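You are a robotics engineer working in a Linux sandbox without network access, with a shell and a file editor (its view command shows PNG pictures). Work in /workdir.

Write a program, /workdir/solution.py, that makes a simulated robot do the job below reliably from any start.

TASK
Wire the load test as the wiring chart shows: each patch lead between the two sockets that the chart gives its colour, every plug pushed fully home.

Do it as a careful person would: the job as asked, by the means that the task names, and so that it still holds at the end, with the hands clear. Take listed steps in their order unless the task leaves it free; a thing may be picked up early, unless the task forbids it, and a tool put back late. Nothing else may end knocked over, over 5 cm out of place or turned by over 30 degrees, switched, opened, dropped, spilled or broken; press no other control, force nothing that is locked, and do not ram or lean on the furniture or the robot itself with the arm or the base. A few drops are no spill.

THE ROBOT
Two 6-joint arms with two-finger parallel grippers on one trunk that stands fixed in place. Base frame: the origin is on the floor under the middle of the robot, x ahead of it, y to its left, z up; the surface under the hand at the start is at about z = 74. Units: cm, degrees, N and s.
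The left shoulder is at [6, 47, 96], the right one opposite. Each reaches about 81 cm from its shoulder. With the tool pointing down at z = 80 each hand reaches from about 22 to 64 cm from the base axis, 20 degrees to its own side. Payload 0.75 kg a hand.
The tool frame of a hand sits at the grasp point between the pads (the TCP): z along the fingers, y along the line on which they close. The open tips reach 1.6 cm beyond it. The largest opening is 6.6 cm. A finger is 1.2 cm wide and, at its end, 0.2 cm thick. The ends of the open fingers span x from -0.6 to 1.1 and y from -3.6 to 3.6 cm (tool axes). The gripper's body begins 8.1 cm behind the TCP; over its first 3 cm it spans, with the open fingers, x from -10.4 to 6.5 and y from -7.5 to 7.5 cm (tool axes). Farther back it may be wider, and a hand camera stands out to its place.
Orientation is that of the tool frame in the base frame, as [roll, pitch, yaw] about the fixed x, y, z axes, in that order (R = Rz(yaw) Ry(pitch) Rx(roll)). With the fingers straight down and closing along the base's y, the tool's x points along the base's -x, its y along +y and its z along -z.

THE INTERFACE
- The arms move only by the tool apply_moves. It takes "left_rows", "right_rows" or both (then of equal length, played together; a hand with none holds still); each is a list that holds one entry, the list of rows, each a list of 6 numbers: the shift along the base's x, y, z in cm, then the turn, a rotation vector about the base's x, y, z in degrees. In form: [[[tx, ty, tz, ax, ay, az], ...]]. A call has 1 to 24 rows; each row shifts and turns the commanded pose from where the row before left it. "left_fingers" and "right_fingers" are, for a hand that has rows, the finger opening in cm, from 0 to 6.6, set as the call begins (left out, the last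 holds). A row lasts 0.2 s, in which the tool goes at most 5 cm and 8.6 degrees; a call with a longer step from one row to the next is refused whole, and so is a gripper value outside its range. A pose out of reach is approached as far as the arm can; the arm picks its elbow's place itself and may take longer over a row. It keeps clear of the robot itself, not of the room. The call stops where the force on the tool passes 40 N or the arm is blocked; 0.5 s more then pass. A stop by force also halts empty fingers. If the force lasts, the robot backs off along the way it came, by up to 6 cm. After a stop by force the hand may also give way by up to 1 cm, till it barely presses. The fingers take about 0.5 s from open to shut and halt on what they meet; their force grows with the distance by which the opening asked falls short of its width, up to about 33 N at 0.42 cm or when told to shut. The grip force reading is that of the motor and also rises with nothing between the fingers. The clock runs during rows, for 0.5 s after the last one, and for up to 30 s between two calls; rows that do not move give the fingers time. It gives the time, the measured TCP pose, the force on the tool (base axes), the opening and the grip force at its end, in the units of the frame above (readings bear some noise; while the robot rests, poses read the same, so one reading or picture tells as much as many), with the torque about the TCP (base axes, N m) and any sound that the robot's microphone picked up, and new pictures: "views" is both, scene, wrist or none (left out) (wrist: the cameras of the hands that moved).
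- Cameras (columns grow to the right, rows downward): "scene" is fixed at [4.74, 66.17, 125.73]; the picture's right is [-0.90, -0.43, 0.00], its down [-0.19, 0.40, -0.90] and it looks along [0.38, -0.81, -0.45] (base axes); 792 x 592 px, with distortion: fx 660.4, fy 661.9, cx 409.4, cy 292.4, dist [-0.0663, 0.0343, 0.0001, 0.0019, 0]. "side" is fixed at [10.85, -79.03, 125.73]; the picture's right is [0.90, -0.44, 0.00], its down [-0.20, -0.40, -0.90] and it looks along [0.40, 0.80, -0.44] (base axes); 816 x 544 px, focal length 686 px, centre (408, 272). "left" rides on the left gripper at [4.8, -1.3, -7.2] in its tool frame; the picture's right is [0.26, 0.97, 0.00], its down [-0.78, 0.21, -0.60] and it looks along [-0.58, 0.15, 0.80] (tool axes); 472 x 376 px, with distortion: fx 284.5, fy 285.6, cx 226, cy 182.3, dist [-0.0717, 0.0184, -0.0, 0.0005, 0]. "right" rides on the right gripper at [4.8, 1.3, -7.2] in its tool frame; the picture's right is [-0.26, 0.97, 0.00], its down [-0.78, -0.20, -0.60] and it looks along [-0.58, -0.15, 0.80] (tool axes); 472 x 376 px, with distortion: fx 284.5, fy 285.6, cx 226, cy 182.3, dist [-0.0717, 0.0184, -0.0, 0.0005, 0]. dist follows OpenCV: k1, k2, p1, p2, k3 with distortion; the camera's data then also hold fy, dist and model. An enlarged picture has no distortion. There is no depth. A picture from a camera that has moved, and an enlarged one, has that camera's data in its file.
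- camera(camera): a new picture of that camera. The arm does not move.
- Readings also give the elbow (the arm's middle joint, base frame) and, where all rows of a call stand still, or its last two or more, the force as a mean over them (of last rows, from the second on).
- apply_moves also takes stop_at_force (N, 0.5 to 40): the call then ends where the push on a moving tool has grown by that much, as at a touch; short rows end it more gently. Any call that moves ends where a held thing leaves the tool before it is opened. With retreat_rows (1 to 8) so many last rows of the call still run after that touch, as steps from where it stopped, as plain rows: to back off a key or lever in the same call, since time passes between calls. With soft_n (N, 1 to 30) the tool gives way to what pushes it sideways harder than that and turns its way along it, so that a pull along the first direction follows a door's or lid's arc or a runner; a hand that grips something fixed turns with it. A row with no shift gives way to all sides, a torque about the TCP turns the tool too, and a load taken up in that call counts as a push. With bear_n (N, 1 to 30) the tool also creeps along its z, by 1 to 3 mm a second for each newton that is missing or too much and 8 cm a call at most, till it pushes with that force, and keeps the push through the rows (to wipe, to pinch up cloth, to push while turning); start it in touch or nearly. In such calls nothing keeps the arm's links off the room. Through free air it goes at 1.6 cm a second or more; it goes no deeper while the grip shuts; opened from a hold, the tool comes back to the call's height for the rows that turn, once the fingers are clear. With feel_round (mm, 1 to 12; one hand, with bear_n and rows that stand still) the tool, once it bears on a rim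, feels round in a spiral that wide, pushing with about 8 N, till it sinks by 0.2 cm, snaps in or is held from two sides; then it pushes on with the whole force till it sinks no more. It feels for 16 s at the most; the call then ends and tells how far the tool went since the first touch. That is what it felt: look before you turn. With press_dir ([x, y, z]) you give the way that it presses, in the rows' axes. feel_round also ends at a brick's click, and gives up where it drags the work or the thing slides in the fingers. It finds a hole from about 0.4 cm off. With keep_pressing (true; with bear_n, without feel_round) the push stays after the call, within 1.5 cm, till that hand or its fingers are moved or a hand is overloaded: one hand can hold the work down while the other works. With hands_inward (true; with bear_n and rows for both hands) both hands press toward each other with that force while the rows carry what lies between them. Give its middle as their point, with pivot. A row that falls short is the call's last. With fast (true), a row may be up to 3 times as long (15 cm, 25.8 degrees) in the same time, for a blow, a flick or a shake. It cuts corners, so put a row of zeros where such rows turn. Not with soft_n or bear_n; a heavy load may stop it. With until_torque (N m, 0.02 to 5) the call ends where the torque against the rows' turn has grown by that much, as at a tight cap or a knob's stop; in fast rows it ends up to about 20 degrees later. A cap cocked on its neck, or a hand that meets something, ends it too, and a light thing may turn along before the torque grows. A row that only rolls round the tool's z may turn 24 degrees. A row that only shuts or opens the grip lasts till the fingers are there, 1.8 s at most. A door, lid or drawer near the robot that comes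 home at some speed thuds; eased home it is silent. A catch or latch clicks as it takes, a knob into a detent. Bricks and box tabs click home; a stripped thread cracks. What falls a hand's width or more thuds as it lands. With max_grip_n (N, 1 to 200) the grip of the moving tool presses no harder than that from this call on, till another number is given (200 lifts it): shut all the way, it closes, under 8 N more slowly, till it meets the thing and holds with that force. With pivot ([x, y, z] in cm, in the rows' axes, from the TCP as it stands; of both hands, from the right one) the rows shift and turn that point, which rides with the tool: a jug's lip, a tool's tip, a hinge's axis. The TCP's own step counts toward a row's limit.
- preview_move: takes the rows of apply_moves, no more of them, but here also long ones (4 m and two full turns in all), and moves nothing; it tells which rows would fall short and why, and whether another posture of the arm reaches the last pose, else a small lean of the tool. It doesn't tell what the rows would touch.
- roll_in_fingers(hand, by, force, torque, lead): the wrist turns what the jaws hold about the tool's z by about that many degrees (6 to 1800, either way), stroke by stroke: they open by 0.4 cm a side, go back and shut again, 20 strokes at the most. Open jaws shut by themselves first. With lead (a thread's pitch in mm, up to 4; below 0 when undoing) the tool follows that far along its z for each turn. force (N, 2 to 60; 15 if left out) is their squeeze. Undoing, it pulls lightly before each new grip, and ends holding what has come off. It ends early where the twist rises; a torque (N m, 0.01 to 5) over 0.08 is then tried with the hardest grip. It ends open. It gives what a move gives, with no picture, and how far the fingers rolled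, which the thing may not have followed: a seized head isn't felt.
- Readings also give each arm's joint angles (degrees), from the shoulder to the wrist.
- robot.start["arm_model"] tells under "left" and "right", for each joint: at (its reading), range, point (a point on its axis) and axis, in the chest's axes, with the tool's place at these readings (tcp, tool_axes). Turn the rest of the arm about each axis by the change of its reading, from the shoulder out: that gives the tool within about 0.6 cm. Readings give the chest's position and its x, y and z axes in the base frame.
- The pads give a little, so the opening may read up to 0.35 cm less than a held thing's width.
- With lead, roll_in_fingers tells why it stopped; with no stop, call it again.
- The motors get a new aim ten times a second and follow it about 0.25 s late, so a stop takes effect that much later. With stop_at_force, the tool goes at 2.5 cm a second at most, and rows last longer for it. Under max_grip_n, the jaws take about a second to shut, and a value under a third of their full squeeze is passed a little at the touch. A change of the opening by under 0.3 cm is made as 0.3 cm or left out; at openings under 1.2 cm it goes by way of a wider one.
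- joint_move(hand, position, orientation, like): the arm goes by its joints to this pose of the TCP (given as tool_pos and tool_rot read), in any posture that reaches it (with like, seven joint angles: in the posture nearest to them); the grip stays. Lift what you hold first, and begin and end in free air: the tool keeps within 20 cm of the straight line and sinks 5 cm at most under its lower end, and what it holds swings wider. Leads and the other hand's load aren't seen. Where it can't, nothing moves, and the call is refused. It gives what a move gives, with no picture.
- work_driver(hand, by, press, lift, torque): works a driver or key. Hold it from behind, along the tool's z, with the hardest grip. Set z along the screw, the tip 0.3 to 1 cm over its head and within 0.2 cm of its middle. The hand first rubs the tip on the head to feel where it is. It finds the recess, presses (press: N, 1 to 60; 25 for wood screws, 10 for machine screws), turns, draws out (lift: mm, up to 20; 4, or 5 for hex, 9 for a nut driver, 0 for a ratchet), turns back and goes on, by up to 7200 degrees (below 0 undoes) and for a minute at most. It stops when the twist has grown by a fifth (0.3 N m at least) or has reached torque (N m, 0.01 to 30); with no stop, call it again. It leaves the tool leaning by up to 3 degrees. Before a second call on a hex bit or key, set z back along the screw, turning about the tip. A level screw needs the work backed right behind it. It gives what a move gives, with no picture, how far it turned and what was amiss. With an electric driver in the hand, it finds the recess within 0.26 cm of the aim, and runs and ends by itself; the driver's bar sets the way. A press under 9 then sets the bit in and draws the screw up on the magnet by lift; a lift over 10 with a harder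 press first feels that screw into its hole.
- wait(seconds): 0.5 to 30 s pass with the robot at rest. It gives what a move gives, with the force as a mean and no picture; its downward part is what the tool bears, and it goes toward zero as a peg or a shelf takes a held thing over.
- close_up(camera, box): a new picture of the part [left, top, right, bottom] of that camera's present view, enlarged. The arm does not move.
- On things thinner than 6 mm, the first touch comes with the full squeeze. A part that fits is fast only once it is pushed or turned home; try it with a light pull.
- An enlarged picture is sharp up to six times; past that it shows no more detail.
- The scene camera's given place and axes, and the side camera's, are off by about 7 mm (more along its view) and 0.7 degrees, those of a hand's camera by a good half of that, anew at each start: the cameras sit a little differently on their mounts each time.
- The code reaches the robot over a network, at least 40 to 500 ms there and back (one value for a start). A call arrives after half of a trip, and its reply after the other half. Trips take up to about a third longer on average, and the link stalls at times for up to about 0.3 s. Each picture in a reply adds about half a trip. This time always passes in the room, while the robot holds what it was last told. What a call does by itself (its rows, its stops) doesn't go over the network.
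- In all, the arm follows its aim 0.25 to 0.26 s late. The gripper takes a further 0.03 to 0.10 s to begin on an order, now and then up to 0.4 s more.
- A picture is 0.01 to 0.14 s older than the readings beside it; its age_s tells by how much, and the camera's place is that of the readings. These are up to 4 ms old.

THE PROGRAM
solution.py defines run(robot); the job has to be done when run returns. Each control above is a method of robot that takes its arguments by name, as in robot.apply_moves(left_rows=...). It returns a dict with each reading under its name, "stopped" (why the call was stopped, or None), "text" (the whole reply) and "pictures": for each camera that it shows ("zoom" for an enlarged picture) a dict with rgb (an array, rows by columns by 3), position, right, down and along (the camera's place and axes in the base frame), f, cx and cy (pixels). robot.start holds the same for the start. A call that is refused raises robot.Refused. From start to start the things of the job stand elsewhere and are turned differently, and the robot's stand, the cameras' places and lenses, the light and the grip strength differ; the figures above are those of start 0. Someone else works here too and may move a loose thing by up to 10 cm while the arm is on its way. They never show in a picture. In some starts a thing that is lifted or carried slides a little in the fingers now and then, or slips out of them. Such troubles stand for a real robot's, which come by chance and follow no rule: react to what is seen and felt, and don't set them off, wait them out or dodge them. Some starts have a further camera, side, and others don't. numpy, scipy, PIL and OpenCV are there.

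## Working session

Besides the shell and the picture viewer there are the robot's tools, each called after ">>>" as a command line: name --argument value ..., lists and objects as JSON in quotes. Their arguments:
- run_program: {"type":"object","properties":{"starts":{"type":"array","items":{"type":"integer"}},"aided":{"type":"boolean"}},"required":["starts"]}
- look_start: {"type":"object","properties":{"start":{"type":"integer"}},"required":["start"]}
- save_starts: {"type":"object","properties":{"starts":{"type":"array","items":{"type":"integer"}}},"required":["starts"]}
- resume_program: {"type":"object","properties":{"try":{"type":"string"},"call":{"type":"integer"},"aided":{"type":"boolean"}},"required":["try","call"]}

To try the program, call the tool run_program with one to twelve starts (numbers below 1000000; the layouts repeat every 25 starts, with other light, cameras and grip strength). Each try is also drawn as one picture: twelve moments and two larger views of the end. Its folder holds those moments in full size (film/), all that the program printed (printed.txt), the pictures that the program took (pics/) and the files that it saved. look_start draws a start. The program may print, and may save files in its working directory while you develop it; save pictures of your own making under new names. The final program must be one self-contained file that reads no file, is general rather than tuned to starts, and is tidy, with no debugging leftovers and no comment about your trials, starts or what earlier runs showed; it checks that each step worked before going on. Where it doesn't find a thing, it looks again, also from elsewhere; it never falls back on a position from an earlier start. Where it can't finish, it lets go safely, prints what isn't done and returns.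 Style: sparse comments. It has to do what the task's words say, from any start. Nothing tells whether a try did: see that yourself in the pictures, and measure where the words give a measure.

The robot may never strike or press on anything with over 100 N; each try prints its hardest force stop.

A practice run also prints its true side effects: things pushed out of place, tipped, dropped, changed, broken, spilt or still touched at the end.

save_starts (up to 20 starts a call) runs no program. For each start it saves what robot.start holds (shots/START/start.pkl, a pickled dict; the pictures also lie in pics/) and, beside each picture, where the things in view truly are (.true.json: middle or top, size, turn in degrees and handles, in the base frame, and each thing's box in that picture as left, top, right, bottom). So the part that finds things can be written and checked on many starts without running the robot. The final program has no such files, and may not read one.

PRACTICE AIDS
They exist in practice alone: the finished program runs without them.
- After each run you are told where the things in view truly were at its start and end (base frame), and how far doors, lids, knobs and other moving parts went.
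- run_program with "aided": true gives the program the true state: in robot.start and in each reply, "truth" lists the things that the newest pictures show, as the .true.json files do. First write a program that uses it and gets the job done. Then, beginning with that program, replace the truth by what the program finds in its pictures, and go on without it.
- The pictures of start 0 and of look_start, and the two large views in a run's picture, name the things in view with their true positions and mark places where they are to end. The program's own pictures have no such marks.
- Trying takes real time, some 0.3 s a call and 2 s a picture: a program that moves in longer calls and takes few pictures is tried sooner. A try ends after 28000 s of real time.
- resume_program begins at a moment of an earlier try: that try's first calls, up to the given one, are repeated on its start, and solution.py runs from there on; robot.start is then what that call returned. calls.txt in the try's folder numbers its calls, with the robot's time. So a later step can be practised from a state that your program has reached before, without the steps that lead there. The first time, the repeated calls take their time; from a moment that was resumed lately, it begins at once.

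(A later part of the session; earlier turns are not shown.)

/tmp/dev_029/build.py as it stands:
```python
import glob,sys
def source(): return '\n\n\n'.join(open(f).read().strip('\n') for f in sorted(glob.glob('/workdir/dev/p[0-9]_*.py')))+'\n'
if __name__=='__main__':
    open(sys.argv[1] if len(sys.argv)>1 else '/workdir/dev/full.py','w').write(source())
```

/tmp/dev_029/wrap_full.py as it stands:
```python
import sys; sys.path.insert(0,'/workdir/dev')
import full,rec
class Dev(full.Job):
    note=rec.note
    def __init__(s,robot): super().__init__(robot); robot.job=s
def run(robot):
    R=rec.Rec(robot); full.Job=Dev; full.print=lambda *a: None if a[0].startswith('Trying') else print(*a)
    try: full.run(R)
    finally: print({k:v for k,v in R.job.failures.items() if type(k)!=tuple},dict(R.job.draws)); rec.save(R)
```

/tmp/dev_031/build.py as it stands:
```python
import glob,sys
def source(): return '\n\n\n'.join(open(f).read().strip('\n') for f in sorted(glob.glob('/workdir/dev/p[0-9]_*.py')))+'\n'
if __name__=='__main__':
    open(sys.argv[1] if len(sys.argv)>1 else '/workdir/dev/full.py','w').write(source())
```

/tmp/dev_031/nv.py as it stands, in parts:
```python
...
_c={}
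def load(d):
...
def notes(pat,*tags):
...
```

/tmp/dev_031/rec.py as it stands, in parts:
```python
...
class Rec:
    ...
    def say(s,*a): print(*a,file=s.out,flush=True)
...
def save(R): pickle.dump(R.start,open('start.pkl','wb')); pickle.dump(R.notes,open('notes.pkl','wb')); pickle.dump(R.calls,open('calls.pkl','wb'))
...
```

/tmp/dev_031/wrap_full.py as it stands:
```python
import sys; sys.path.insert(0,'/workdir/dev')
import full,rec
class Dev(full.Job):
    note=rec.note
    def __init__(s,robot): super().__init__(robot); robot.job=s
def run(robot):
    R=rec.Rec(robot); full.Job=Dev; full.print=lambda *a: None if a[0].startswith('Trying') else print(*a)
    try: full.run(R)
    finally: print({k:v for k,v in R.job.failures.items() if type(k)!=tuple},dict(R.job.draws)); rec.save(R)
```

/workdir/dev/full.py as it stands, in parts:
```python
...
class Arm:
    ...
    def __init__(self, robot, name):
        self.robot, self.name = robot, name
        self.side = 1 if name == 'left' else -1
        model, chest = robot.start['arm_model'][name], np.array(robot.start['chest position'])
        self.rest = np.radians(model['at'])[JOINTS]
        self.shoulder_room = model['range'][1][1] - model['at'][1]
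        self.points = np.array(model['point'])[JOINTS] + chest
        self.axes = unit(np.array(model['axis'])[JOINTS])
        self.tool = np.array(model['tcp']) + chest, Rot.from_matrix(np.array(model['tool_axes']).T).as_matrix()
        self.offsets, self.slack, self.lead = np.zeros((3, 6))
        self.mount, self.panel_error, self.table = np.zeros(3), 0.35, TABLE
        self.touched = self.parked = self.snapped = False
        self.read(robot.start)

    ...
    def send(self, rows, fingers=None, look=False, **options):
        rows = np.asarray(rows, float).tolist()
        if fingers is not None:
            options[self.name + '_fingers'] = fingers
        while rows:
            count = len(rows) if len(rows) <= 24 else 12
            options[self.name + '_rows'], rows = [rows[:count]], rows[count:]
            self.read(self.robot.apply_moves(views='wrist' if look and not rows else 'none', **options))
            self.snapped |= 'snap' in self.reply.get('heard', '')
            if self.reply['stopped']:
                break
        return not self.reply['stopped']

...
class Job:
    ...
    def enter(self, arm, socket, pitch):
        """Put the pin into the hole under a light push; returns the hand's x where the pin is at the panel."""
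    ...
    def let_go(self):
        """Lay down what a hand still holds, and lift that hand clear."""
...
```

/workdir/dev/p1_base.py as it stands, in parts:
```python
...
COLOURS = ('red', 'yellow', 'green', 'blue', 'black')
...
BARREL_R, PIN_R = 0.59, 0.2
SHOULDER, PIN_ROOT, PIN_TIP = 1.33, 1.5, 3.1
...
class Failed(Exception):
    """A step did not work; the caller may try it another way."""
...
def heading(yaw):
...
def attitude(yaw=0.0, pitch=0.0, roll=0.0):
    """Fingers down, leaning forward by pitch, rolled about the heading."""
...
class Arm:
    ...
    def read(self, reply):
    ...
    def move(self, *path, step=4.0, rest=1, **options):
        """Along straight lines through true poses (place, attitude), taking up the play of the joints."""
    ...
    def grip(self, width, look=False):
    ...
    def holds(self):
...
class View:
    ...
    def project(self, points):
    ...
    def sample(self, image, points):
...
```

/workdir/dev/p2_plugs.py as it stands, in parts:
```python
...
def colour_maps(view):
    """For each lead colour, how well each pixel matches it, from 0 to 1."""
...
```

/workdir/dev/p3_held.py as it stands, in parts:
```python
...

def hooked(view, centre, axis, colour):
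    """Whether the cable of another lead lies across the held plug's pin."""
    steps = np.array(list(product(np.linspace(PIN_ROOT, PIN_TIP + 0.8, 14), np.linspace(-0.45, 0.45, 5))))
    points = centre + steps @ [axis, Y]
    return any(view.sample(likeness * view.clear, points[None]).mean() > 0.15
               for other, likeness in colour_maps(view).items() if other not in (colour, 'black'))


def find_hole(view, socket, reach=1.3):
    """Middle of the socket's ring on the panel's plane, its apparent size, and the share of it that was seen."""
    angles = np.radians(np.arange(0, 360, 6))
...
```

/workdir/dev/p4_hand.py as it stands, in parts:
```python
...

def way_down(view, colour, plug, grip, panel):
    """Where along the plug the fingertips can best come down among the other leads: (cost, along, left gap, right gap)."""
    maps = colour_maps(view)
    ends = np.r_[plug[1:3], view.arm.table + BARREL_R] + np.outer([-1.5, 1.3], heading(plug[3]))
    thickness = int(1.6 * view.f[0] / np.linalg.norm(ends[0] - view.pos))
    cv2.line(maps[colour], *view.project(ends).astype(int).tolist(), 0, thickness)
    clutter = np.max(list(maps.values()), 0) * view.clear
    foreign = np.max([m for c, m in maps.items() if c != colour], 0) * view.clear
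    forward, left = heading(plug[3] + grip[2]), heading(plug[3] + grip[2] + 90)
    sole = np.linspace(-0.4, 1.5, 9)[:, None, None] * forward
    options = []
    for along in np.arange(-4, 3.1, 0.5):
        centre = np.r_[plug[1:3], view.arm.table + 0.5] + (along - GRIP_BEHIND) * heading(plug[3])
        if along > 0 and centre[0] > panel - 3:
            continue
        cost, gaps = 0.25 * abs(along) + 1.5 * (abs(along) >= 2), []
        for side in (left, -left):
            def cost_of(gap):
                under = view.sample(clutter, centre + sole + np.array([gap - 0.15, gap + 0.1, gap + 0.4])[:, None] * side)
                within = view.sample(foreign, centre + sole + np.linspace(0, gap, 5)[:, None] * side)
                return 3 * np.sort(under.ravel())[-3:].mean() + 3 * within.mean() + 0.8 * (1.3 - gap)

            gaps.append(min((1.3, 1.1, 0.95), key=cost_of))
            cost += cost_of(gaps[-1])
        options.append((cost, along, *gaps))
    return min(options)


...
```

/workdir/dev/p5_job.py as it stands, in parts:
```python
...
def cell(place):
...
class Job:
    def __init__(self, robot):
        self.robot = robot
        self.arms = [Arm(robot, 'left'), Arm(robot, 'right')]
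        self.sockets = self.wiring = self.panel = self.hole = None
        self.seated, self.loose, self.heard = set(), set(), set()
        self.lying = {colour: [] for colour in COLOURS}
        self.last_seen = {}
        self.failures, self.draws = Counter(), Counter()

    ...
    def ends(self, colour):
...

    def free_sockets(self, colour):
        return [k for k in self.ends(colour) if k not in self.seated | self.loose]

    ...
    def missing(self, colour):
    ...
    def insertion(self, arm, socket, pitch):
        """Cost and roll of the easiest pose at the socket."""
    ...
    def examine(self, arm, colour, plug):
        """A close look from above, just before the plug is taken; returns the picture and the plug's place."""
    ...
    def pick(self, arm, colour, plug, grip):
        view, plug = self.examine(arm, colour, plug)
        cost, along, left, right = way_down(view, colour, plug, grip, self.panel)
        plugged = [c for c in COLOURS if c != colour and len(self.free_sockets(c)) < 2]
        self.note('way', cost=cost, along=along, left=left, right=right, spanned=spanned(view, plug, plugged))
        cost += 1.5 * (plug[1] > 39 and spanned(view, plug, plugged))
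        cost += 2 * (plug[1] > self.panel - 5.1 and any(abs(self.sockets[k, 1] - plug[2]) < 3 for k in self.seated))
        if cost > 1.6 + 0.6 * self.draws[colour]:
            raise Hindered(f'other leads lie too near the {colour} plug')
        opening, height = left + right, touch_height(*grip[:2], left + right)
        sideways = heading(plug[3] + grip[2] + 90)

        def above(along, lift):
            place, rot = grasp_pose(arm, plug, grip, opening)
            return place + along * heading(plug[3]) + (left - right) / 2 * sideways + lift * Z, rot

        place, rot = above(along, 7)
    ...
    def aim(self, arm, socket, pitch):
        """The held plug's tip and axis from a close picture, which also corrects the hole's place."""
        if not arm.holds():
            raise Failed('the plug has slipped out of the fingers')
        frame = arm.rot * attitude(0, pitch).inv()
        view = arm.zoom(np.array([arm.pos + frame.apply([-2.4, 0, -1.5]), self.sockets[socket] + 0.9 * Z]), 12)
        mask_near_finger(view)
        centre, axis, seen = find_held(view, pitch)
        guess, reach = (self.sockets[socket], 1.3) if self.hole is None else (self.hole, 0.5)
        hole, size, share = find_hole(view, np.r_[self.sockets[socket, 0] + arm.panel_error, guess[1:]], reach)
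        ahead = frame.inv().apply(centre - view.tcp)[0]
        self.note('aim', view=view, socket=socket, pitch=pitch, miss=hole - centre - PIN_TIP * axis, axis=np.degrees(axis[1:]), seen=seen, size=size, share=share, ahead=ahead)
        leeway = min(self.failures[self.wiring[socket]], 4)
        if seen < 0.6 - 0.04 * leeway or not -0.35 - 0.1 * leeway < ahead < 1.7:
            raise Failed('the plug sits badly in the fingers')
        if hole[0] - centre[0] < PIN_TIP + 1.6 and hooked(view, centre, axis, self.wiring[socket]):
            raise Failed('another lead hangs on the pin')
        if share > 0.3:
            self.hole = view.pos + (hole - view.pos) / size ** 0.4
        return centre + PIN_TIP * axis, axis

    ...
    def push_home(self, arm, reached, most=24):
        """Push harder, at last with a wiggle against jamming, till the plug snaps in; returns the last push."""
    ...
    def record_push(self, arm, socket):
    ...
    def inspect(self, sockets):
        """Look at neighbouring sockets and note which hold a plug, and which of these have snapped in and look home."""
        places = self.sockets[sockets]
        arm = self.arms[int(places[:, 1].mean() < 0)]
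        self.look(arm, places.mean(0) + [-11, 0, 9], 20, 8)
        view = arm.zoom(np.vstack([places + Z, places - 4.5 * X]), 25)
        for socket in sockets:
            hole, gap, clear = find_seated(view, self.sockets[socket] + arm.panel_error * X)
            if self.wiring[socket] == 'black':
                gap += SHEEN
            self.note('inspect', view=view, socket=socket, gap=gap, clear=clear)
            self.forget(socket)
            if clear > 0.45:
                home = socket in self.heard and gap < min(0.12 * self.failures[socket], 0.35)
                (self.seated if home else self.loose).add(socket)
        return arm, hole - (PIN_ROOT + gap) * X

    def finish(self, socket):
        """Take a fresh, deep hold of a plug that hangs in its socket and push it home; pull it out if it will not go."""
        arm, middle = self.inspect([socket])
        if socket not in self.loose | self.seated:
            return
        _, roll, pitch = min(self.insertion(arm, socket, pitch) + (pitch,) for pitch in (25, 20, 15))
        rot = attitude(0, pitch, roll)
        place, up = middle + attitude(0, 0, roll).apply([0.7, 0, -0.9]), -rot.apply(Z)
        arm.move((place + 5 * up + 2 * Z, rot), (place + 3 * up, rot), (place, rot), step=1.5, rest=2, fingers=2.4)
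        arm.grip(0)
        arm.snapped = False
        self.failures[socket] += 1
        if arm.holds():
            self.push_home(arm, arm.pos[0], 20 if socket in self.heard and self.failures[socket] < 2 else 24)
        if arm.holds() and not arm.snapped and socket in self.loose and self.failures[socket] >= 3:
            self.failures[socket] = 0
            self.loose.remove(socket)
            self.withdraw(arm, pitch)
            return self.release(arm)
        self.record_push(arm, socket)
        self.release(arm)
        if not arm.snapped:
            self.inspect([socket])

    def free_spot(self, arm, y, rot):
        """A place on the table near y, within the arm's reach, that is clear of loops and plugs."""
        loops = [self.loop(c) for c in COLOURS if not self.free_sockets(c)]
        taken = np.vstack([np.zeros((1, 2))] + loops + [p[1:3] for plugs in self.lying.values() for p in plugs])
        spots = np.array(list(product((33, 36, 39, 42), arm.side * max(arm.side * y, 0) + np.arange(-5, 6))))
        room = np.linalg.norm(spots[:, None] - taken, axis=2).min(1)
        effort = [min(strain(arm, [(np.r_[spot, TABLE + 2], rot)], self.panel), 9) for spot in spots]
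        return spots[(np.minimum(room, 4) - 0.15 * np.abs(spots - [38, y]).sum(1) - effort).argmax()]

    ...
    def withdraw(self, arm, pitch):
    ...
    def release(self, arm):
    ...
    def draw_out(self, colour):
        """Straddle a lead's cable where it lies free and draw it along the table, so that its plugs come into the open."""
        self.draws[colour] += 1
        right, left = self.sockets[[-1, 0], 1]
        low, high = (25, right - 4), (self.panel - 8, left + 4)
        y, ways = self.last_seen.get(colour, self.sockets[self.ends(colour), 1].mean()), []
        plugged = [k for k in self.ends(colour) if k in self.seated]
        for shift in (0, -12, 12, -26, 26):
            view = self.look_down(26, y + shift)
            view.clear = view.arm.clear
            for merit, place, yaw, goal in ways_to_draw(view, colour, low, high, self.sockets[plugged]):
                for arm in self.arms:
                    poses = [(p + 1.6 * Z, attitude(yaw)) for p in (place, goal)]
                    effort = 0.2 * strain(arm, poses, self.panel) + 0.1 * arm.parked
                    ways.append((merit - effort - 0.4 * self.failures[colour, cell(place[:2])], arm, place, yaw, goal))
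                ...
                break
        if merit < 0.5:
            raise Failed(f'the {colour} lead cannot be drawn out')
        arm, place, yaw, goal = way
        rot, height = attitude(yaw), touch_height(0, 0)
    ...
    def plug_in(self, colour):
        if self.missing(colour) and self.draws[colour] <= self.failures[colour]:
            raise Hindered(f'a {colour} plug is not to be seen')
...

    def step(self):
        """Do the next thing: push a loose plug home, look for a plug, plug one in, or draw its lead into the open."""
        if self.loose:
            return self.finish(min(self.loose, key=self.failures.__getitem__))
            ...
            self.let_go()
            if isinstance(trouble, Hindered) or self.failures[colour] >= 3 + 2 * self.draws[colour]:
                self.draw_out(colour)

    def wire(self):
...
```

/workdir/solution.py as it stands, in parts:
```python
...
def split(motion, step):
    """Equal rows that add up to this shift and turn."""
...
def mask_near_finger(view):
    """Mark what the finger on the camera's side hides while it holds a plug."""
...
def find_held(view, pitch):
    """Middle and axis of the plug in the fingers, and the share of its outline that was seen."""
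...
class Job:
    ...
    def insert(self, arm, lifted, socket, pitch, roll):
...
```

```bash
cd /workdir && cat > /tmp/ch1.py <<'E'
def sub(f,a,b):
    s=open(f).read()
    assert s.count(a)==1,(f,a,s.count(a))
    open(f,'w').write(s.replace(a,b))
p1,p2,p3,p4,p5=['dev/'+n for n in ('p1_base.py','p2_plugs.py','p3_held.py','p4_hand.py','p5_job.py')]
sub(p3,'''def hooked(view, centre, axis, colour):
    """Whether the cable of another lead lies across the held plug's pin."""
    steps = np.array(list(product(np.linspace(PIN_ROOT, PIN_TIP + 0.8, 14), np.linspace(-0.45, 0.45, 5))))
    points = centre + steps @ [axis, Y]
    return any(view.sample(likeness * view.clear, points[None]).mean() > 0.15
               for other, likeness in colour_maps(view).items() if other not in (colour, 'black'))
''','''def hooked(view, centre, axis, colour):
    """Whether a cable lies across the held plug's pin."""
    maps = colour_maps(view)
    rim = (BARREL_R + 0.08) * heading(np.arange(0, 360, 15))[:, ::-1]
    barrel = view.project(np.vstack([centre + rim, centre + (SHOULDER + 0.1) * axis + rim]))
    cv2.fillConvexPoly(maps[colour], cv2.convexHull(barrel.astype(np.int32)), 0)
    steps = np.array(list(product(np.linspace(PIN_ROOT, PIN_TIP + 0.8, 14), np.linspace(-0.45, 0.45, 5))))
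    points = centre + steps @ [axis, Y]
    return any(view.sample(maps[c] * view.clear, points[None]).mean() > 0.15 for c in COLOURS if c != 'black')
''')
sub(p4,'''def way_down(''','''def pin_covered(view, colour, plug):
    """Whether the lead's own cable runs across the pin of this lying plug."""
    steps = np.array(list(product((-0.55, 0.55), np.linspace(1.8, 3.2, 15))))
    points = np.r_[plug[1:3], view.arm.table + 0.8] + steps @ heading(np.array([plug[3] + 90, plug[3]]))
    flanks = view.sample(colour_maps(view)[colour] * view.clear, points.reshape(2, -1, 3))
    return np.sort(flanks)[:, -2:].mean(1).min() > 0.7


def way_down(''')
sub(p5,'''        cost, along, left, right = way_down(view, colour, plug, grip, self.panel)
''','''        cost, along, left, right = way_down(view, colour, plug, grip, self.panel)
        if pin_covered(view, colour, plug):
            if len(self.lying[colour]) == 2 and self.failures[colour, cell(seen_at)] < 4:
                self.failures[colour, cell(seen_at)] += 4
                raise Failed(f'the {colour} plug lies under its own cable')
            cost += 2
''')
sub(p5,'''        view, plug = self.examine(arm, colour, plug)
''','''        seen_at = plug[1:3]
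        view, plug = self.examine(arm, colour, plug)
''')
sub(p5,"raise Failed('another lead hangs on the pin')","raise Failed('a cable hangs on the pin')")
sub(p5,"self.failures, self.draws = Counter(), Counter()","self.failures, self.draws, self.pulls = Counter(), Counter(), Counter()")
sub(p5,"gap < min(0.12 * self.failures[socket], 0.35)","gap < min((0.06 + 0.15 * self.pulls[socket]) * self.failures[socket], 0.35)")
s=open(p5).read()
a=s.index('    def finish(self'); b=s.index('    def free_spot(')
print(s[a:b])
s=s[:a]+'''    def take_hold(self, socket):
        """Take a fresh, deep hold of the plug in this socket; returns the arm and its pitch."""
        arm, middle = self.inspect([socket])
        if socket not in self.loose | self.seated:
            raise Failed('a plug has left its socket')
        _, roll, pitch = min(self.insertion(arm, socket, pitch) + (pitch,) for pitch in (25, 20, 15))
        rot = attitude(0, pitch, roll)
        place, up = middle + attitude(0, 0, roll).apply([0.7, 0, -0.9]), -rot.apply(Z)
        arm.move((place + 5 * up + 2 * Z, rot), (place + 3 * up, rot), (place, rot), step=1.5, rest=2, fingers=2.4)
        arm.grip(0)
        return arm, pitch

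    def unplug(self, socket, arm, pitch):
        self.failures[socket] = 0
        self.pulls[socket] += 1
        if arm.holds():
            self.withdraw(arm, pitch)
        self.release(arm)
        self.inspect([socket])

    def finish(self, socket):
        """Push home a plug that hangs in its socket; pull it out if it will not go."""
        arm, pitch = self.take_hold(socket)
        arm.snapped = False
        self.failures[socket] += 1
        if arm.holds():
            self.push_home(arm, arm.pos[0], 20 if socket in self.heard and self.failures[socket] < 2 else 24)
        if arm.holds() and not arm.snapped and socket in self.loose and self.failures[socket] >= 3:
            return self.unplug(socket, arm, pitch)
        self.record_push(arm, socket)
        self.release(arm)
        if not arm.snapped:
            self.inspect([socket])

'''+s[b:]
open(p5,'w').write(s)
sub(p5,'''    def free_sockets(self, colour):''','''    def plugged(self, colour):
        return [k for k in self.ends(colour) if k in self.seated]

    def free_sockets(self, colour):''')
sub(p5,"        plugged = [k for k in self.ends(colour) if k in self.seated]\n        for shift","        plugged = self.plugged(colour)\n        for shift")
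sub(p5,'''            raise Failed(f'the {colour} lead cannot be drawn out')
''','''            self.failures[colour] += 1
            raise Failed(f'the {colour} lead cannot be drawn out')
''')
sub(p5,"self.missing(colour) and self.draws[colour] <= self.failures[colour]","self.missing(colour) and self.draws[colour] < 3")
sub(p5,'''            if isinstance(trouble, Hindered) or self.failures[colour] >= 3 + 2 * self.draws[colour]:
                self.draw_out(colour)
''','''            self.disentangle(colour, isinstance(trouble, Hindered))
''')
sub(p5,'''    def step(self):
        """Do the next thing: push a loose plug home, look for a plug, plug one in, or draw its lead into the open."""
''','''    def disentangle(self, colour, hindered):
        """Draw a troublesome lead into the open; if that does not help, unplug it and begin afresh."""
        plugged, pulls = self.plugged(colour), sum(self.pulls[k] for k in self.ends(colour))
        if plugged and self.failures[colour] >= 5 + 5 * pulls:
            self.unplug(plugged[0], *self.take_hold(plugged[0]))
            self.lying[colour] = []
        elif hindered or self.failures[colour] >= 3 + 2 * self.draws[colour]:
            self.draw_out(colour)

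    def step(self):
        """Do the next thing: push a loose plug home, look for a plug, or plug one in."""
''')
E
python3 /tmp/ch1.py >/dev/null && python3 dev/build.py && grep -n "seen_at\|cell(plug" dev/p5_job.py; ls runs/032_start606/pics/270*; cat runs/032_start606/pics/270_zoom.json runs/032_start606/pics/261_left.json | tr -d ' \n'
```

```text
187:        return cost + 4 * self.failures[colour, cell(plug[1:3])]
220:            moved = plug[0] > SURE and self.failures[colour, cell(plug[1:3])] < 2
225:        seen_at = plug[1:3]
229:            if len(self.lying[colour]) == 2 and self.failures[colour, cell(seen_at)] < 4:
230:                self.failures[colour, cell(seen_at)] += 4
514:        self.failures[colour, cell(plug[1:3])] += 1
runs/032_start606/pics/270_zoom.json
runs/032_start606/pics/270_zoom.png
{"position":[38.45,28.72,84.18],"right":[-0.2019,0.9792,-0.0206],"down":[0.5449,0.1298,0.8285],"along":[0.8139,0.156,-0.5597],"f":522.9,"cx":246.9,"cy":233.3,"age_s":0.024}{"position":[24.17,20.73,93.6],"right":[-0.0637,0.9976,-0.0271],"down":[0.6022,0.0601,0.7961],"along":[0.7958,0.0344,-0.6046],"f":284.5,"cx":226.0,"cy":182.3,"fy":285.6,"dist":[-0.0717,0.0184,-0.0,0.0005,0],"model":"radial","age_s":0.02}
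```

```bash
cd /workdir && cat > /tmp/ch2.py <<'E'
exec(open('/tmp/ch1.py').read().split("sub(p3,")[0])
sub(p5,'''            self.failures[colour] += 1
            raise Failed(f'the {colour} lead cannot be drawn out')
''','''            raise Failed(f'the {colour} lead cannot be drawn out')
''')
sub(p5,'''        plugged, pulls = self.plugged(colour), sum(self.pulls[k] for k in self.ends(colour))
        if plugged and self.failures[colour] >= 5 + 5 * pulls:
            self.unplug(plugged[0], *self.take_hold(plugged[0]))
            self.lying[colour] = []
''','''        plugged = self.plugged(colour)
        self.stalls[colour] = self.stalls[colour] + 1 if plugged else 0
        if self.stalls[colour] >= 5:
            self.stalls[colour], self.lying[colour] = 0, []
            self.unplug(plugged[0], *self.take_hold(plugged[0]))
''')
sub(p5,"self.failures, self.draws, self.pulls = Counter(), Counter(), Counter()","self.failures, self.draws, self.stalls, self.pulls = (Counter() for _ in range(4))")
E
python3 /tmp/ch2.py && python3 dev/build.py && cp dev/wrap_full.py solution.py && cat > /tmp/hk3.py <<'E'
import sys; sys.path.insert(0,'/workdir/dev')
import nv
from nv import *
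from itertools import product
from multiprocessing import Pool
W=['red','yellow','red','black','yellow','black','blue','green','green','blue']
def own(view,centre,axis,colour):
    maps = colour_maps(view)
    rim = (BARREL_R + 0.08) * heading(np.arange(0, 360, 15))[:, ::-1]
    barrel = view.project(np.vstack([centre + rim, centre + (SHOULDER + 0.1) * axis + rim]))
    cv2.fillConvexPoly(maps[colour], cv2.convexHull(barrel.astype(np.int32)), 0)
    steps = np.array(list(product(np.linspace(PIN_ROOT, PIN_TIP + 0.8, 14), np.linspace(-0.45, 0.45, 5))))
    points = centre + steps @ [axis, Y]
    return view.sample(maps[colour] * view.clear, points[None]).mean()
def one(d):
    out=[]; N=notes(d)
    for i,n in enumerate(N):
        if n['tag']=='aim' and N[i+1]['tag']=='fed' and W[n['socket']]!='black':
            v=n['view']; mask_near_finger(v); c,a,seen=find_held(v,n['pitch'])
            out.append((own(v,c,a,W[n['socket']]),n['id'],W[n['socket']]))
    nv._c.clear(); return out
if __name__=='__main__':
    R=sorted(p.split('/')[-2] for pat in('029','030','031') for p in glob.glob(f'/workdir/runs/{pat}*/notes.pkl'))
    O=sum(Pool(2).map(one,R),[])
    S=np.array([o[0] for o in O]); print(len(O),np.percentile(S,[50,90,99,100],axis=0))
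    for o in sorted(O,key=lambda o:-o[0])[:5]: print(o)
E
python3 /tmp/hk3.py
```

```text
275 [0.   0.   0.01 0.03]
(np.float32(0.02955592), '029s317#93', 'yellow')
(np.float32(0.02648223), '029s316#279', 'yellow')
(np.float32(0.014697577), '031s506#199', 'yellow')
(np.float32(0.010976933), '030s401#415', 'red')
(np.float32(0.009320281), '031s523#132', 'blue')
```

>>> run_program --starts '[606]' --aided true

```text
start 606: the program ran to its end; ended at 653 s after 296 calls; force stops 0; side effects: none; picture: runs/034_start606/film.png
truly, at the start (base frame, cm): yellow patch lead middle [32.0, 26.7, 74.4]; yellow patch plug middle [42.3, 30.8, 74.6], turned -81.0 degrees; yellow patch plug middle [43.2, 26.5, 74.6], turned -82.0 degrees; red patch lead middle [29.5, 21.6, 74.4]; red patch plug middle [40.5, 19.9, 74.6], turned -109.0 degrees; red patch plug middle [39.1, 16.4, 74.6], turned -105.0 degrees; green patch lead middle [26.7, 3.4, 74.3]; green patch plug middle [35.9, 9.7, 74.6], turned -69.0 degrees; green patch plug middle [37.8, 5.1, 74.6], turned -69.0 degrees; black patch lead middle [35.1, 8.8, 74.2]; black patch plug middle [46.2, 10.2, 74.6], turned -95.0 degrees; black patch plug middle [45.8, 5.4, 74.6], turned -95.0 degrees; blue patch lead middle [27.3, -9.8, 74.3]; blue patch plug middle [38.5, -10.3, 74.6], turned -105.0 degrees; blue patch plug middle [37.3, -15.0, 74.6], turned -105.0 degrees; mains adapter box middle [39.1, -27.5, 76.0], turned -6.0 degrees
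truly, at the end (base frame, cm): yellow patch lead middle [41.3, 17.6, 76.2]; yellow patch plug middle [50.9, 26.8, 78.0], turned -90.0 degrees; yellow patch plug middle [50.9, 8.6, 78.0], turned -90.0 degrees; red patch lead middle [41.1, 25.5, 77.4]; red patch plug middle [50.9, 31.2, 78.0], turned 90.0 degrees; red patch plug middle [50.9, 19.7, 78.0], turned 91.0 degrees; green patch lead middle [40.2, -8.0, 76.3]; green patch plug middle [50.9, -4.6, 78.0], turned -90.0 degrees; green patch plug middle [50.9, -11.0, 78.0], turned -90.0 degrees; black patch lead middle [40.5, 9.6, 76.2]; black patch plug middle [50.9, 15.3, 78.0], turned -90.0 degrees; black patch plug middle [50.9, 4.2, 78.0], turned -90.0 degrees; blue patch lead middle [40.8, -7.8, 76.2]; blue patch plug middle [50.9, -0.2, 78.0], turned -90.0 degrees; blue patch plug middle [50.9, -15.4, 78.0], turned -90.0 degrees; shipping carton left bottom flap middle [29.1, -43.5, 74.8], turned to 0.0 degrees (shut 90.0, open 0.0)
truly, parts that move: shipping carton left bottom flap turns from 90 (shut) to 0 (open) degrees: 0 at the start, 0 to 0 on the way, 0 at the end
All leads are wired as the chart shows.
{'red': 0.3} {}
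```

```bash
cd /workdir && sed -n '259,290p' runs/032_start606/calls.txt | tr '\n' ';' | sed 's/apply_moves/a/g'; cat > dev/wrap_resume.py <<'E'
import sys,traceback,pickle; sys.path.insert(0,'/workdir/dev')
from full import *
import rec
class Dev(Job):
    note=rec.note
def run(robot):
    now=robot.start; R=rec.Rec(robot); R.start=pickle.load(open('/workdir/runs/034_start606/start.pkl','rb'))
    j=Dev(R); N=pickle.load(open('/workdir/runs/034_start606/notes.pkl','rb'))
    S=[n for n in N if n['tag']=='state'][-1]['job']
    for a,b in zip(S['arms'],j.arms):
        for k in('offsets','mount','table','touched','wood','panel_error'): setattr(b,k,getattr(a,k))
        b.clear=np.float32(a.clear); b.read(now); b.reply=dict(now,pictures={}); b.parked=abs(b.pos[1])>38 and b.pos[2]>100
    j.sockets,j.wiring,j.panel=S['sockets'],S['wiring'],S['panel']
    j.seated={1,4,6,7,8,9}; j.last_seen={'red':22,'black':10}; j.draws['red']=1; j.failures['red']=1.3
    arm=j.arms[0]; t=now['time']; print(t,arm.width)
    if t>660: j.seated.add(0)
    j.heard=set(j.seated)
    try:
        if arm.holds():
            pitch=round(np.degrees(np.arccos(-arm.rot.apply(Z)[2]))/5)*5
            try: print('enter',j.enter(arm,0,pitch))
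            except Failed as e: print(e); j.let_go()
        for _ in range(24):
            j.note('state',job=j)
            if not j.free_sockets('red') and not j.loose: break
            j.next_lead=lambda:'red'
            try: j.step()
            except Failed as e: print('F',e); j.let_go()
    except Exception as e: R.say(traceback.format_exc()); print(repr(e))
    finally: print(sorted(j.seated),{k:v for k,v in j.failures.items() if type(k)==str},R.n); rec.save(R)
E
cp dev/wrap_resume.py solution.py
```

```text
259 635.7 s a;260 639.4 s a;261 643.2 s a;262 645.9 s a;263 647.9 s a;264 650.4 s a;265 653.4 s a;266 656.5 s a;267 658.5 s a;268 661.6 s a;269 665.4 s a;270 668.3 s a;271 671.9 s a;272 675.7 s a;273 678.6 s a;274 680.3 s a;275 682.9 s a;276 685.8 s a;277 689.0 s a;278 692.9 s a;279 696.5 s a;280 700.1 s a;281 701.1 s a;282 702.7 s a;283 703.7 s a;284 707.4 s a;285 707.5 s close_up;286 713.2 s a;287 713.3 s close_up;288 718.8 s a;289 720.4 s a;290 723.1 s a;
```

```bash
cd /workdir && sed -i 's/if t>660/if t>575/' solution.py dev/wrap_resume.py
```

```text
(no output)
```

>>> resume_program --try "032_start606" --call 219 --aided true

```text
start 606: the program crashed; ended at 638 s after 48 calls; force stops 0; side effects: none; picture: runs/035_start606/film.png
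truly, at the start (base frame, cm): yellow patch lead middle [32.0, 26.7, 74.4]; yellow patch plug middle [42.3, 30.8, 74.6], turned -81.0 degrees; yellow patch plug middle [43.2, 26.5, 74.6], turned -82.0 degrees; red patch lead middle [29.5, 21.6, 74.4]; red patch plug middle [40.5, 19.9, 74.6], turned -109.0 degrees; red patch plug middle [39.1, 16.4, 74.6], turned -105.0 degrees; green patch lead middle [26.7, 3.4, 74.3]; green patch plug middle [35.9, 9.7, 74.6], turned -69.0 degrees; green patch plug middle [37.8, 5.1, 74.6], turned -69.0 degrees; black patch lead middle [35.1, 8.8, 74.2]; black patch plug middle [46.2, 10.2, 74.6], turned -95.0 degrees; black patch plug middle [45.8, 5.4, 74.6], turned -95.0 degrees; blue patch lead middle [27.3, -9.8, 74.3]; blue patch plug middle [38.5, -10.3, 74.6], turned -105.0 degrees; blue patch plug middle [37.3, -15.0, 74.6], turned -105.0 degrees; mains adapter box middle [39.1, -27.5, 76.0], turned -6.0 degrees
truly, at the end (base frame, cm): yellow patch lead middle [41.3, 17.6, 76.1]; yellow patch plug middle [50.9, 26.8, 78.0], turned -90.0 degrees; yellow patch plug middle [50.9, 8.6, 78.0], turned -90.0 degrees; red patch lead middle [40.6, 25.6, 76.5]; red patch plug middle [51.0, 19.7, 78.0], turned 90.0 degrees; red patch plug middle [50.9, 31.2, 78.0], turned 90.0 degrees; green patch lead middle [40.3, -7.1, 76.4]; green patch plug middle [50.9, -4.6, 78.0], turned -90.0 degrees; green patch plug middle [50.9, -11.0, 78.0], turned -90.0 degrees; black patch lead middle [33.7, -1.6, 74.3]; black patch plug middle [41.4, 7.4, 74.6], turned -51.0 degrees; black patch plug middle [43.7, 2.3, 74.6], turned -52.0 degrees; blue patch lead middle [40.8, -7.8, 76.1]; blue patch plug middle [50.9, -0.2, 78.0], turned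 -90.0 degrees; blue patch plug middle [50.9, -15.4, 78.0], turned -90.0 degrees; shipping carton left bottom flap middle [29.1, -43.5, 74.8], turned to 0.0 degrees (shut 90.0, open 0.0)
truly, parts that move: shipping carton left bottom flap turns from 90 (shut) to 0 (open) degrees: 0 at the start, 0 to 0 on the way, 0 at the end
530.6 6.6
[0, 1, 2, 4, 6, 7, 8, 9] {'red': 1.3} 48
Traceback (most recent call last):
  File "solution.py", line 30, in run
    finally: print(sorted(j.seated),{k:v for k,v in j.failures.items() if type(k)==str},R.n); rec.save(R)
                                                                                              ~~~~~~~~^^^
  File "/workdir/dev/rec.py", line 42, in save
    def save(R): pickle.dump(R.start,open('start.pkl','wb')); pickle.dump(R.notes,open('notes.pkl','wb')); pickle.dump(R.calls,open('calls.pkl','wb'))
                                                              ~~~~~~~~~~~^^^^^^^^^^^^^^^^^^^^^^^^^^^^^^^^
AttributeError: Can't get local object 'run.<locals>.<lambda>'
```

>>> resume_program --try "032_start606" --call 227 --aided true

```text
start 606: the program crashed; ended at 691 s after 61 calls; force stops 0; side effects: none; picture: runs/036_start606/film.png
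truly, at the start (base frame, cm): yellow patch lead middle [32.0, 26.7, 74.4]; yellow patch plug middle [42.3, 30.8, 74.6], turned -81.0 degrees; yellow patch plug middle [43.2, 26.5, 74.6], turned -82.0 degrees; red patch lead middle [29.5, 21.6, 74.4]; red patch plug middle [40.5, 19.9, 74.6], turned -109.0 degrees; red patch plug middle [39.1, 16.4, 74.6], turned -105.0 degrees; green patch lead middle [26.7, 3.4, 74.3]; green patch plug middle [35.9, 9.7, 74.6], turned -69.0 degrees; green patch plug middle [37.8, 5.1, 74.6], turned -69.0 degrees; black patch lead middle [35.1, 8.8, 74.2]; black patch plug middle [46.2, 10.2, 74.6], turned -95.0 degrees; black patch plug middle [45.8, 5.4, 74.6], turned -95.0 degrees; blue patch lead middle [27.3, -9.8, 74.3]; blue patch plug middle [38.5, -10.3, 74.6], turned -105.0 degrees; blue patch plug middle [37.3, -15.0, 74.6], turned -105.0 degrees; mains adapter box middle [39.1, -27.5, 76.0], turned -6.0 degrees
truly, at the end (base frame, cm): yellow patch lead middle [41.3, 17.6, 76.1]; yellow patch plug middle [50.9, 26.8, 78.0], turned -90.0 degrees; yellow patch plug middle [50.9, 8.6, 78.0], turned -90.0 degrees; red patch lead middle [41.8, 25.3, 76.7]; red patch plug middle [50.9, 31.2, 78.0], turned 90.0 degrees; red patch plug middle [51.0, 19.7, 78.0], turned 90.0 degrees; green patch lead middle [40.3, -7.1, 76.4]; green patch plug middle [50.9, -4.6, 78.0], turned -90.0 degrees; green patch plug middle [50.9, -11.0, 78.0], turned -90.0 degrees; black patch lead middle [33.7, -1.6, 74.3]; black patch plug middle [41.4, 7.4, 74.6], turned -51.0 degrees; black patch plug middle [43.7, 2.3, 74.6], turned -52.0 degrees; blue patch lead middle [40.8, -7.8, 76.1]; blue patch plug middle [50.9, -0.2, 78.0], turned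 -90.0 degrees; blue patch plug middle [50.9, -15.4, 78.0], turned -90.0 degrees; shipping carton left bottom flap middle [29.1, -43.5, 74.8], turned to 0.0 degrees (shut 90.0, open 0.0)
truly, parts that move: shipping carton left bottom flap turns from 90 (shut) to 0 (open) degrees: 0 at the start, 0 to 0 on the way, 0 at the end
552.5 1.05
a cable hangs on the pin
Trying again: the red plug lies under its own cable
[0, 1, 2, 4, 6, 7, 8, 9] {'red': 2.3} 61
Traceback (most recent call last):
  File "solution.py", line 30, in run
    finally: print(sorted(j.seated),{k:v for k,v in j.failures.items() if type(k)==str},R.n); rec.save(R)
                                                                                              ~~~~~~~~^^^
  File "/workdir/dev/rec.py", line 42, in save
    def save(R): pickle.dump(R.start,open('start.pkl','wb')); pickle.dump(R.notes,open('notes.pkl','wb')); pickle.dump(R.calls,open('calls.pkl','wb'))
                                                              ~~~~~~~~~~~^^^^^^^^^^^^^^^^^^^^^^^^^^^^^^^^
AttributeError: Can't get local object 'run.<locals>.<lambda>'
```

>>> resume_program --try "032_start606" --call 241 --aided true

```text
start 606: the program crashed; ended at 759 s after 81 calls; force stops 1, the hardest at 40 N; side effects: none; picture: runs/037_start606/film.png
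truly, at the start (base frame, cm): yellow patch lead middle [32.0, 26.7, 74.4]; yellow patch plug middle [42.3, 30.8, 74.6], turned -81.0 degrees; yellow patch plug middle [43.2, 26.5, 74.6], turned -82.0 degrees; red patch lead middle [29.5, 21.6, 74.4]; red patch plug middle [40.5, 19.9, 74.6], turned -109.0 degrees; red patch plug middle [39.1, 16.4, 74.6], turned -105.0 degrees; green patch lead middle [26.7, 3.4, 74.3]; green patch plug middle [35.9, 9.7, 74.6], turned -69.0 degrees; green patch plug middle [37.8, 5.1, 74.6], turned -69.0 degrees; black patch lead middle [35.1, 8.8, 74.2]; black patch plug middle [46.2, 10.2, 74.6], turned -95.0 degrees; black patch plug middle [45.8, 5.4, 74.6], turned -95.0 degrees; blue patch lead middle [27.3, -9.8, 74.3]; blue patch plug middle [38.5, -10.3, 74.6], turned -105.0 degrees; blue patch plug middle [37.3, -15.0, 74.6], turned -105.0 degrees; mains adapter box middle [39.1, -27.5, 76.0], turned -6.0 degrees
truly, at the end (base frame, cm): yellow patch lead middle [41.4, 18.0, 76.0]; yellow patch plug middle [50.9, 26.8, 78.0], turned -90.0 degrees; yellow patch plug middle [50.9, 8.6, 78.0], turned -90.0 degrees; red patch lead middle [42.1, 24.1, 76.7]; red patch plug middle [50.9, 31.2, 78.0], turned 89.0 degrees; red patch plug middle [50.9, 19.7, 78.0], turned 90.0 degrees; green patch lead middle [40.3, -7.1, 76.4]; green patch plug middle [50.9, -4.6, 78.0], turned -90.0 degrees; green patch plug middle [50.9, -11.0, 78.0], turned -90.0 degrees; black patch lead middle [33.7, -1.6, 74.3]; black patch plug middle [41.4, 7.4, 74.6], turned -51.0 degrees; black patch plug middle [43.7, 2.3, 74.6], turned -52.0 degrees; blue patch lead middle [40.8, -7.8, 76.1]; blue patch plug middle [50.9, -0.2, 78.0], turned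 -90.0 degrees; blue patch plug middle [50.9, -15.4, 78.0], turned -90.0 degrees; burnt power module middle [34.1, 49.0, 74.9], turned -84.0 degrees
truly, parts that move: shipping carton left bottom flap turns from 90 (shut) to 0 (open) degrees: 0 at the start, 0 to 0 on the way, 0 at the end
586.5 1.05
a cable hangs on the pin
Trying again: a red plug is not to be seen
[0, 1, 2, 4, 6, 7, 8, 9] {'red': 2.3} 81
Traceback (most recent call last):
  File "solution.py", line 30, in run
    finally: print(sorted(j.seated),{k:v for k,v in j.failures.items() if type(k)==str},R.n); rec.save(R)
                                                                                              ~~~~~~~~^^^
  File "/workdir/dev/rec.py", line 42, in save
    def save(R): pickle.dump(R.start,open('start.pkl','wb')); pickle.dump(R.notes,open('notes.pkl','wb')); pickle.dump(R.calls,open('calls.pkl','wb'))
                                                              ~~~~~~~~~~~^^^^^^^^^^^^^^^^^^^^^^^^^^^^^^^^
AttributeError: Can't get local object 'run.<locals>.<lambda>'
```

```bash
cd /workdir && head -24 runs/037_start606/log.txt | cut -c1-170; sed -i "s/            j.next_lead=lambda:'red'\n//; /j.next_lead=lambda/d; s/    note=rec.note/    note=rec.note\n    def next_lead(s): return 'red'/" dev/wrap_resume.py && cp dev/wrap_resume.py solution.py
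```

```text
1 AIM  socket=0 pitch=20 miss=[-1.26  0.6  -0.26] axis=[-1.58  5.79] seen=0.63 size=1.04 share=0.10 ahead=0.52
   2 l [48.96, 30.56, 79.75] [177.8, 25.1, 176.3] F [-12.1, 3.9, 8.3] w 1.02 q4,5 -31 21 row 4 (left hand): the force on the tool passed its limit a t 589.8 
   3 l [48.96, 30.54, 79.7] [177.5, 25.1, 176.2] F [-2.1, 0.1, 5.5] w 1.02 q4,5 -32 21 row 4 (left hand): the force on the tool changed by as much t 591.1 
   4 l [48.91, 30.55, 79.7] [177.7, 24.9, 176.4] F [-1.57, 0.6, 0.72] w 2.42 q4,5 -31 22  t 593.0 
   5 l [45.0, 30.87, 91.05] [177.7, 26.1, 177.2] F [4.8, -2.4, -1.9] w 2.42 q4,5 -22 36  t 594.8 
5 STATE [0, 1, 4, 6, 7, 8, 9] []
   6 l [27.03, 22.34, 102.42] [176.7, 2.1, 171.1] F [0.11, 0.14, -3.26] w 6.6 q4,5 -3 82  t 597.0 
6 SEARCH  
   7 l [25.07, 8.38, 101.23] [176.7, 1.9, 171.8] F [-2.84, 6.13, -2.59] w 6.6 q4,5 -3 87  t 599.5 
7 SEARCH  bla[[0.9, 41.3, 6.3, 39.0], [0.9, 43.6, 1.2, 37.0]]
   8 l [25.23, 36.29, 103.51] [177.9, 1.5, 171.9] F [2.97, -2.45, 2.1] w 6.6 q4,5 -2 85  t 602.6 
8 SEARCH  bla[[0.9, 41.3, 6.3, 39.0], [0.9, 43.6, 1.2, 37.0]]
   9 l [34.86, 22.61, 101.25] [176.3, 0.4, 171.3] F [-3.72, 4.16, -2.41] w 6.6 q4,5 -3 83  t 605.1 
9 SEARCH  bla[[0.9, 41.5, 6.7, 37.6], [0.9, 43.6, 1.2, 37.0]]
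   10 l [26.53, -0.87, 101.31] [176.8, 1.6, 166.8] F [-4.32, 10.11, -3.57] w 6.6 q4,5 -3 101  t 608.1 
10 SEARCH  bla[[1.0, 41.4, 6.3, 39.0], [0.9, 43.7, 1.2, 37.6]]
   11 l [27.17, 36.24, 103.49] [177.9, 1.5, 171.8] F [3.19, -2.42, 2.05] w 6.6 q4,5 -2 84  t 611.5 
11 SEARCH  bla[[1.0, 41.4, 6.3, 39.0], [0.9, 43.7, 1.2, 37.6]]
11 TROUBLE text=a red plug is not to be seen
   12 l [26.18, 22.43, 101.61] [176.4, 0.9, 171.4] F [-3.12, 4.41, -2.36] w 6.6 q4,5 -3 82  t 613.6 
12 DRAW  merit=1.49 left [43.4  23.23 74.06] -90 [33.87 28.73 74.06]
   13 l [26.2, 10.71, 102.16] [176.7, 1.9, 171.3] F [-2.68, 5.83, -2.55] w 6.6 q4,5 -3 87  t 615.3 
13 DRAW  merit=1.49 left [43.4  23.23 74.06] -90 [33.87 28.73 74.06]
   14 l [25.92, 34.82, 102.6] [177.9, 1.7, 171.8] F [2.92, -2.69, 1.86] w 6.6 q4,5 -2 83  t 617.9 
```

>>> resume_program --try "032_start606" --call 246 --aided true

```text
start 606: the program ran to its end; ended at 980 s after 160 calls; force stops 0; side effects: none; picture: runs/038_start606/film.png
truly, at the start (base frame, cm): yellow patch lead middle [32.0, 26.7, 74.4]; yellow patch plug middle [42.3, 30.8, 74.6], turned -81.0 degrees; yellow patch plug middle [43.2, 26.5, 74.6], turned -82.0 degrees; red patch lead middle [29.5, 21.6, 74.4]; red patch plug middle [40.5, 19.9, 74.6], turned -109.0 degrees; red patch plug middle [39.1, 16.4, 74.6], turned -105.0 degrees; green patch lead middle [26.7, 3.4, 74.3]; green patch plug middle [35.9, 9.7, 74.6], turned -69.0 degrees; green patch plug middle [37.8, 5.1, 74.6], turned -69.0 degrees; black patch lead middle [35.1, 8.8, 74.2]; black patch plug middle [46.2, 10.2, 74.6], turned -95.0 degrees; black patch plug middle [45.8, 5.4, 74.6], turned -95.0 degrees; blue patch lead middle [27.3, -9.8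, 74.3]; blue patch plug middle [38.5, -10.3, 74.6], turned -105.0 degrees; blue patch plug middle [37.3, -15.0, 74.6], turned -105.0 degrees; mains adapter box middle [39.1, -27.5, 76.0], turned -6.0 degrees
truly, at the end (base frame, cm): yellow patch lead middle [42.5, 17.2, 76.6]; yellow patch plug middle [50.9, 26.8, 78.0], turned -90.0 degrees; yellow patch plug middle [50.9, 8.6, 78.0], turned -90.0 degrees; red patch lead middle [40.6, 25.7, 76.5]; red patch plug middle [50.9, 19.7, 78.0], turned 89.0 degrees; red patch plug middle [50.9, 31.2, 78.0], turned 90.0 degrees; green patch lead middle [40.3, -7.1, 76.4]; green patch plug middle [50.9, -4.6, 78.0], turned -90.0 degrees; green patch plug middle [50.9, -11.0, 78.0], turned -90.0 degrees; black patch lead middle [33.7, -1.6, 74.3]; black patch plug middle [41.4, 7.4, 74.6], turned -51.0 degrees; black patch plug middle [43.7, 2.3, 74.6], turned -52.0 degrees; blue patch lead middle [40.8, -7.8, 76.1]; blue patch plug middle [50.9, -0.2, 78.0], turned -90.0 degrees; blue patch plug middle [50.9, -15.4, 78.0], turned -90.0 degrees; shipping carton left bottom flap middle [29.1, -43.5, 74.8], turned to 0.0 degrees (shut 90.0, open 0.0)
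truly, parts that move: shipping carton left bottom flap turns from 90 (shut) to 0 (open) degrees: 0 at the start, 0 to 0 on the way, 0 at the end
596.9 6.54
Trying again: a red plug is not to be seen
F the red lead cannot be drawn out
Trying again: a red plug is not to be seen
F the red lead cannot be drawn out
Trying again: no red plug is within reach
F the red lead cannot be drawn out
Trying again: no red plug is within reach
F the red lead cannot be drawn out
Trying again: no red plug is within reach
Trying again: a cable hangs on the pin
Trying again: a cable hangs on the pin
Trying again: the plug sits badly in the fingers
[0, 1, 2, 4, 6, 7, 8, 9] {'red': 9.3} 160
```

```bash
cd /workdir && grep -n "INSPECT" runs/038_start606/log.txt | head -3; awk '/INSPECT/{f=1} f' runs/038_start606/log.txt | grep -v SEARCH | cut -c1-150 | head -14;  awk '/INSPECT/{f=1} f' runs/038_start606/log.txt | grep "TROUBLE\|WIRE\|AIM\|PUSHED\|DRAW" | cut -c1-130; python3 dev/nv.py 038_start606 examine,aim,inspect 6 250
```

```text
112:52 INSPECT  socket=0 gap=-0.01 clear=0.84
120:60 INSPECT  socket=0 gap=0.37 clear=0.32
52 INSPECT  socket=0 gap=-0.01 clear=0.84
   53 l [50.35, 30.32, 79.1] [177.7, 15.8, 177.0] F [-5.87, 1.88, 2.06] w 2.36 q4,5 -13 34  t 738.7 
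   54 l [50.44, 30.7, 79.07] [177.6, 15.6, 177.5] F [-8.3, 3.26, 5.46] w 1.05 q4,5 -13 34  t 740.3 
   55 l [38.58, 30.52, 77.32] [178.3, 16.0, 176.0] F [0.1, -1.0, 2.6] w 1.05 q4,5 -26 20  t 743.4 
   56 l [38.5, 30.57, 76.09] [178.0, 15.9, 176.2] F [0.1, 0.9, 2.4] w 1.05 q4,5 -29 18  t 745.8 
   57 l [38.46, 30.59, 76.07] [177.9, 15.8, 176.0] F [-0.9, 0.99, 2.27] w 2.45 q4,5 -29 18  t 747.4 
   58 l [35.05, 30.93, 87.55] [178.0, 16.6, 177.1] F [4.5, -2.5, -0.9] w 2.45 q4,5 -17 38  t 749.2 
   59 l [40.82, 30.25, 86.61] [177.3, 19.9, 169.1] F [-4.64, 1.77, 0.79] w 6.6 q4,5 -17 32  t 750.6 
60 INSPECT  socket=0 gap=0.37 clear=0.32
60 STATE [1, 4, 6, 7, 8, 9] []
   61 l [27.29, 22.98, 102.14] [176.7, 2.2, 171.0] F [0.39, 0.4, -3.14] w 6.6 q4,5 -4 82  t 753.3 
61 STATE [1, 4, 6, 7, 8, 9] []
61 WIRE colour=red plug=[ 0.79 39.48 30.98 12.  ] socket=2 left grip=[25, 0, 0] roll=0
   62 l [34.28, 30.76, 88.09] [177.8, 14.8, 169.8] F [0.27, -0.73, 1.93] w 6.6 q4,5 -12 39  t 756.7 
61 WIRE colour=red plug=[ 0.79 39.48 30.98 12.  ] socket=2 left grip=[25, 0, 0] roll=0
70 AIM  socket=2 pitch=25 miss=[2.36 0.31 0.64] axis=[ 0.16 -3.25] seen=0.87 size=1.03 share=1.00 ahead=1.13
72 AIM  socket=2 pitch=25 miss=[ 1.    0.1  -0.03] axis=[-0.45  1.3 ] seen=0.87 size=1.03 share=0.80 ahead=1.25
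72 TROUBLE text=a cable hangs on the pin
77 WIRE colour=red plug=[ 0.76 43.8  19.74  4.8 ] socket=2 left grip=[25, 0, 0] roll=0
89 AIM  socket=2 pitch=25 miss=[1.8  0.59 0.03] axis=[ 1.62 -0.29] seen=0.77 size=1.03 share=1.00 ahead=1.57
91 AIM  socket=2 pitch=25 miss=[ 1.53 -0.2   0.05] axis=[ 0.2  -2.33] seen=0.73 size=1.03 share=0.80 ahead=1.32
91 TROUBLE text=a cable hangs on the pin
96 WIRE colour=red plug=[ 0.76 39.84 20.15 37.  ] socket=2 left grip=[25, 0, 0] roll=0
106 AIM  socket=2 pitch=25 miss=[3.73 1.8  1.25] axis=[ -0.29 -10.36] seen=0.54 size=1.04 share=0.82 ahead=1.70
108 AIM  socket=2 pitch=25 miss=[ 0.92  0.74 -0.08] axis=[-3.91 -1.25] seen=0.63 size=1.04 share=0.87 ahead=1.83
108 TROUBLE text=the plug sits badly in the fingers
113 WIRE colour=red plug=[ 0.95 40.14 26.99 28.6 ] socket=0 left grip=[25, 0, 0] roll=0
121 AIM  socket=0 pitch=25 miss=[2.98 0.82 0.08] axis=[ 0.42 -1.3 ] seen=0.96 size=1.03 share=1.00 ahead=0.40
123 AIM  socket=0 pitch=25 miss=[ 1.17 -0.08 -0.15] axis=[0.1  0.05] seen=0.98 size=1.03 share=0.82 ahead=0.40
133 PUSHED load=20 heard=True
137 WIRE colour=red plug=[  0.94  44.22  16.59 -30.2 ] socket=2 left grip=[25, 0, 0] roll=0
146 AIM  socket=2 pitch=25 miss=[ 3.2   0.11 -0.22] axis=[ 1.15 -0.88] seen=0.98 size=1.02 share=0.96 ahead=0.23
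148 AIM  socket=2 pitch=25 miss=[ 1.16  0.14 -0.04] axis=[-0.55 -0.19] seen=0.94 size=1.02 share=0.92 ahead=0.23
157 PUSHED load=20 heard=True
```

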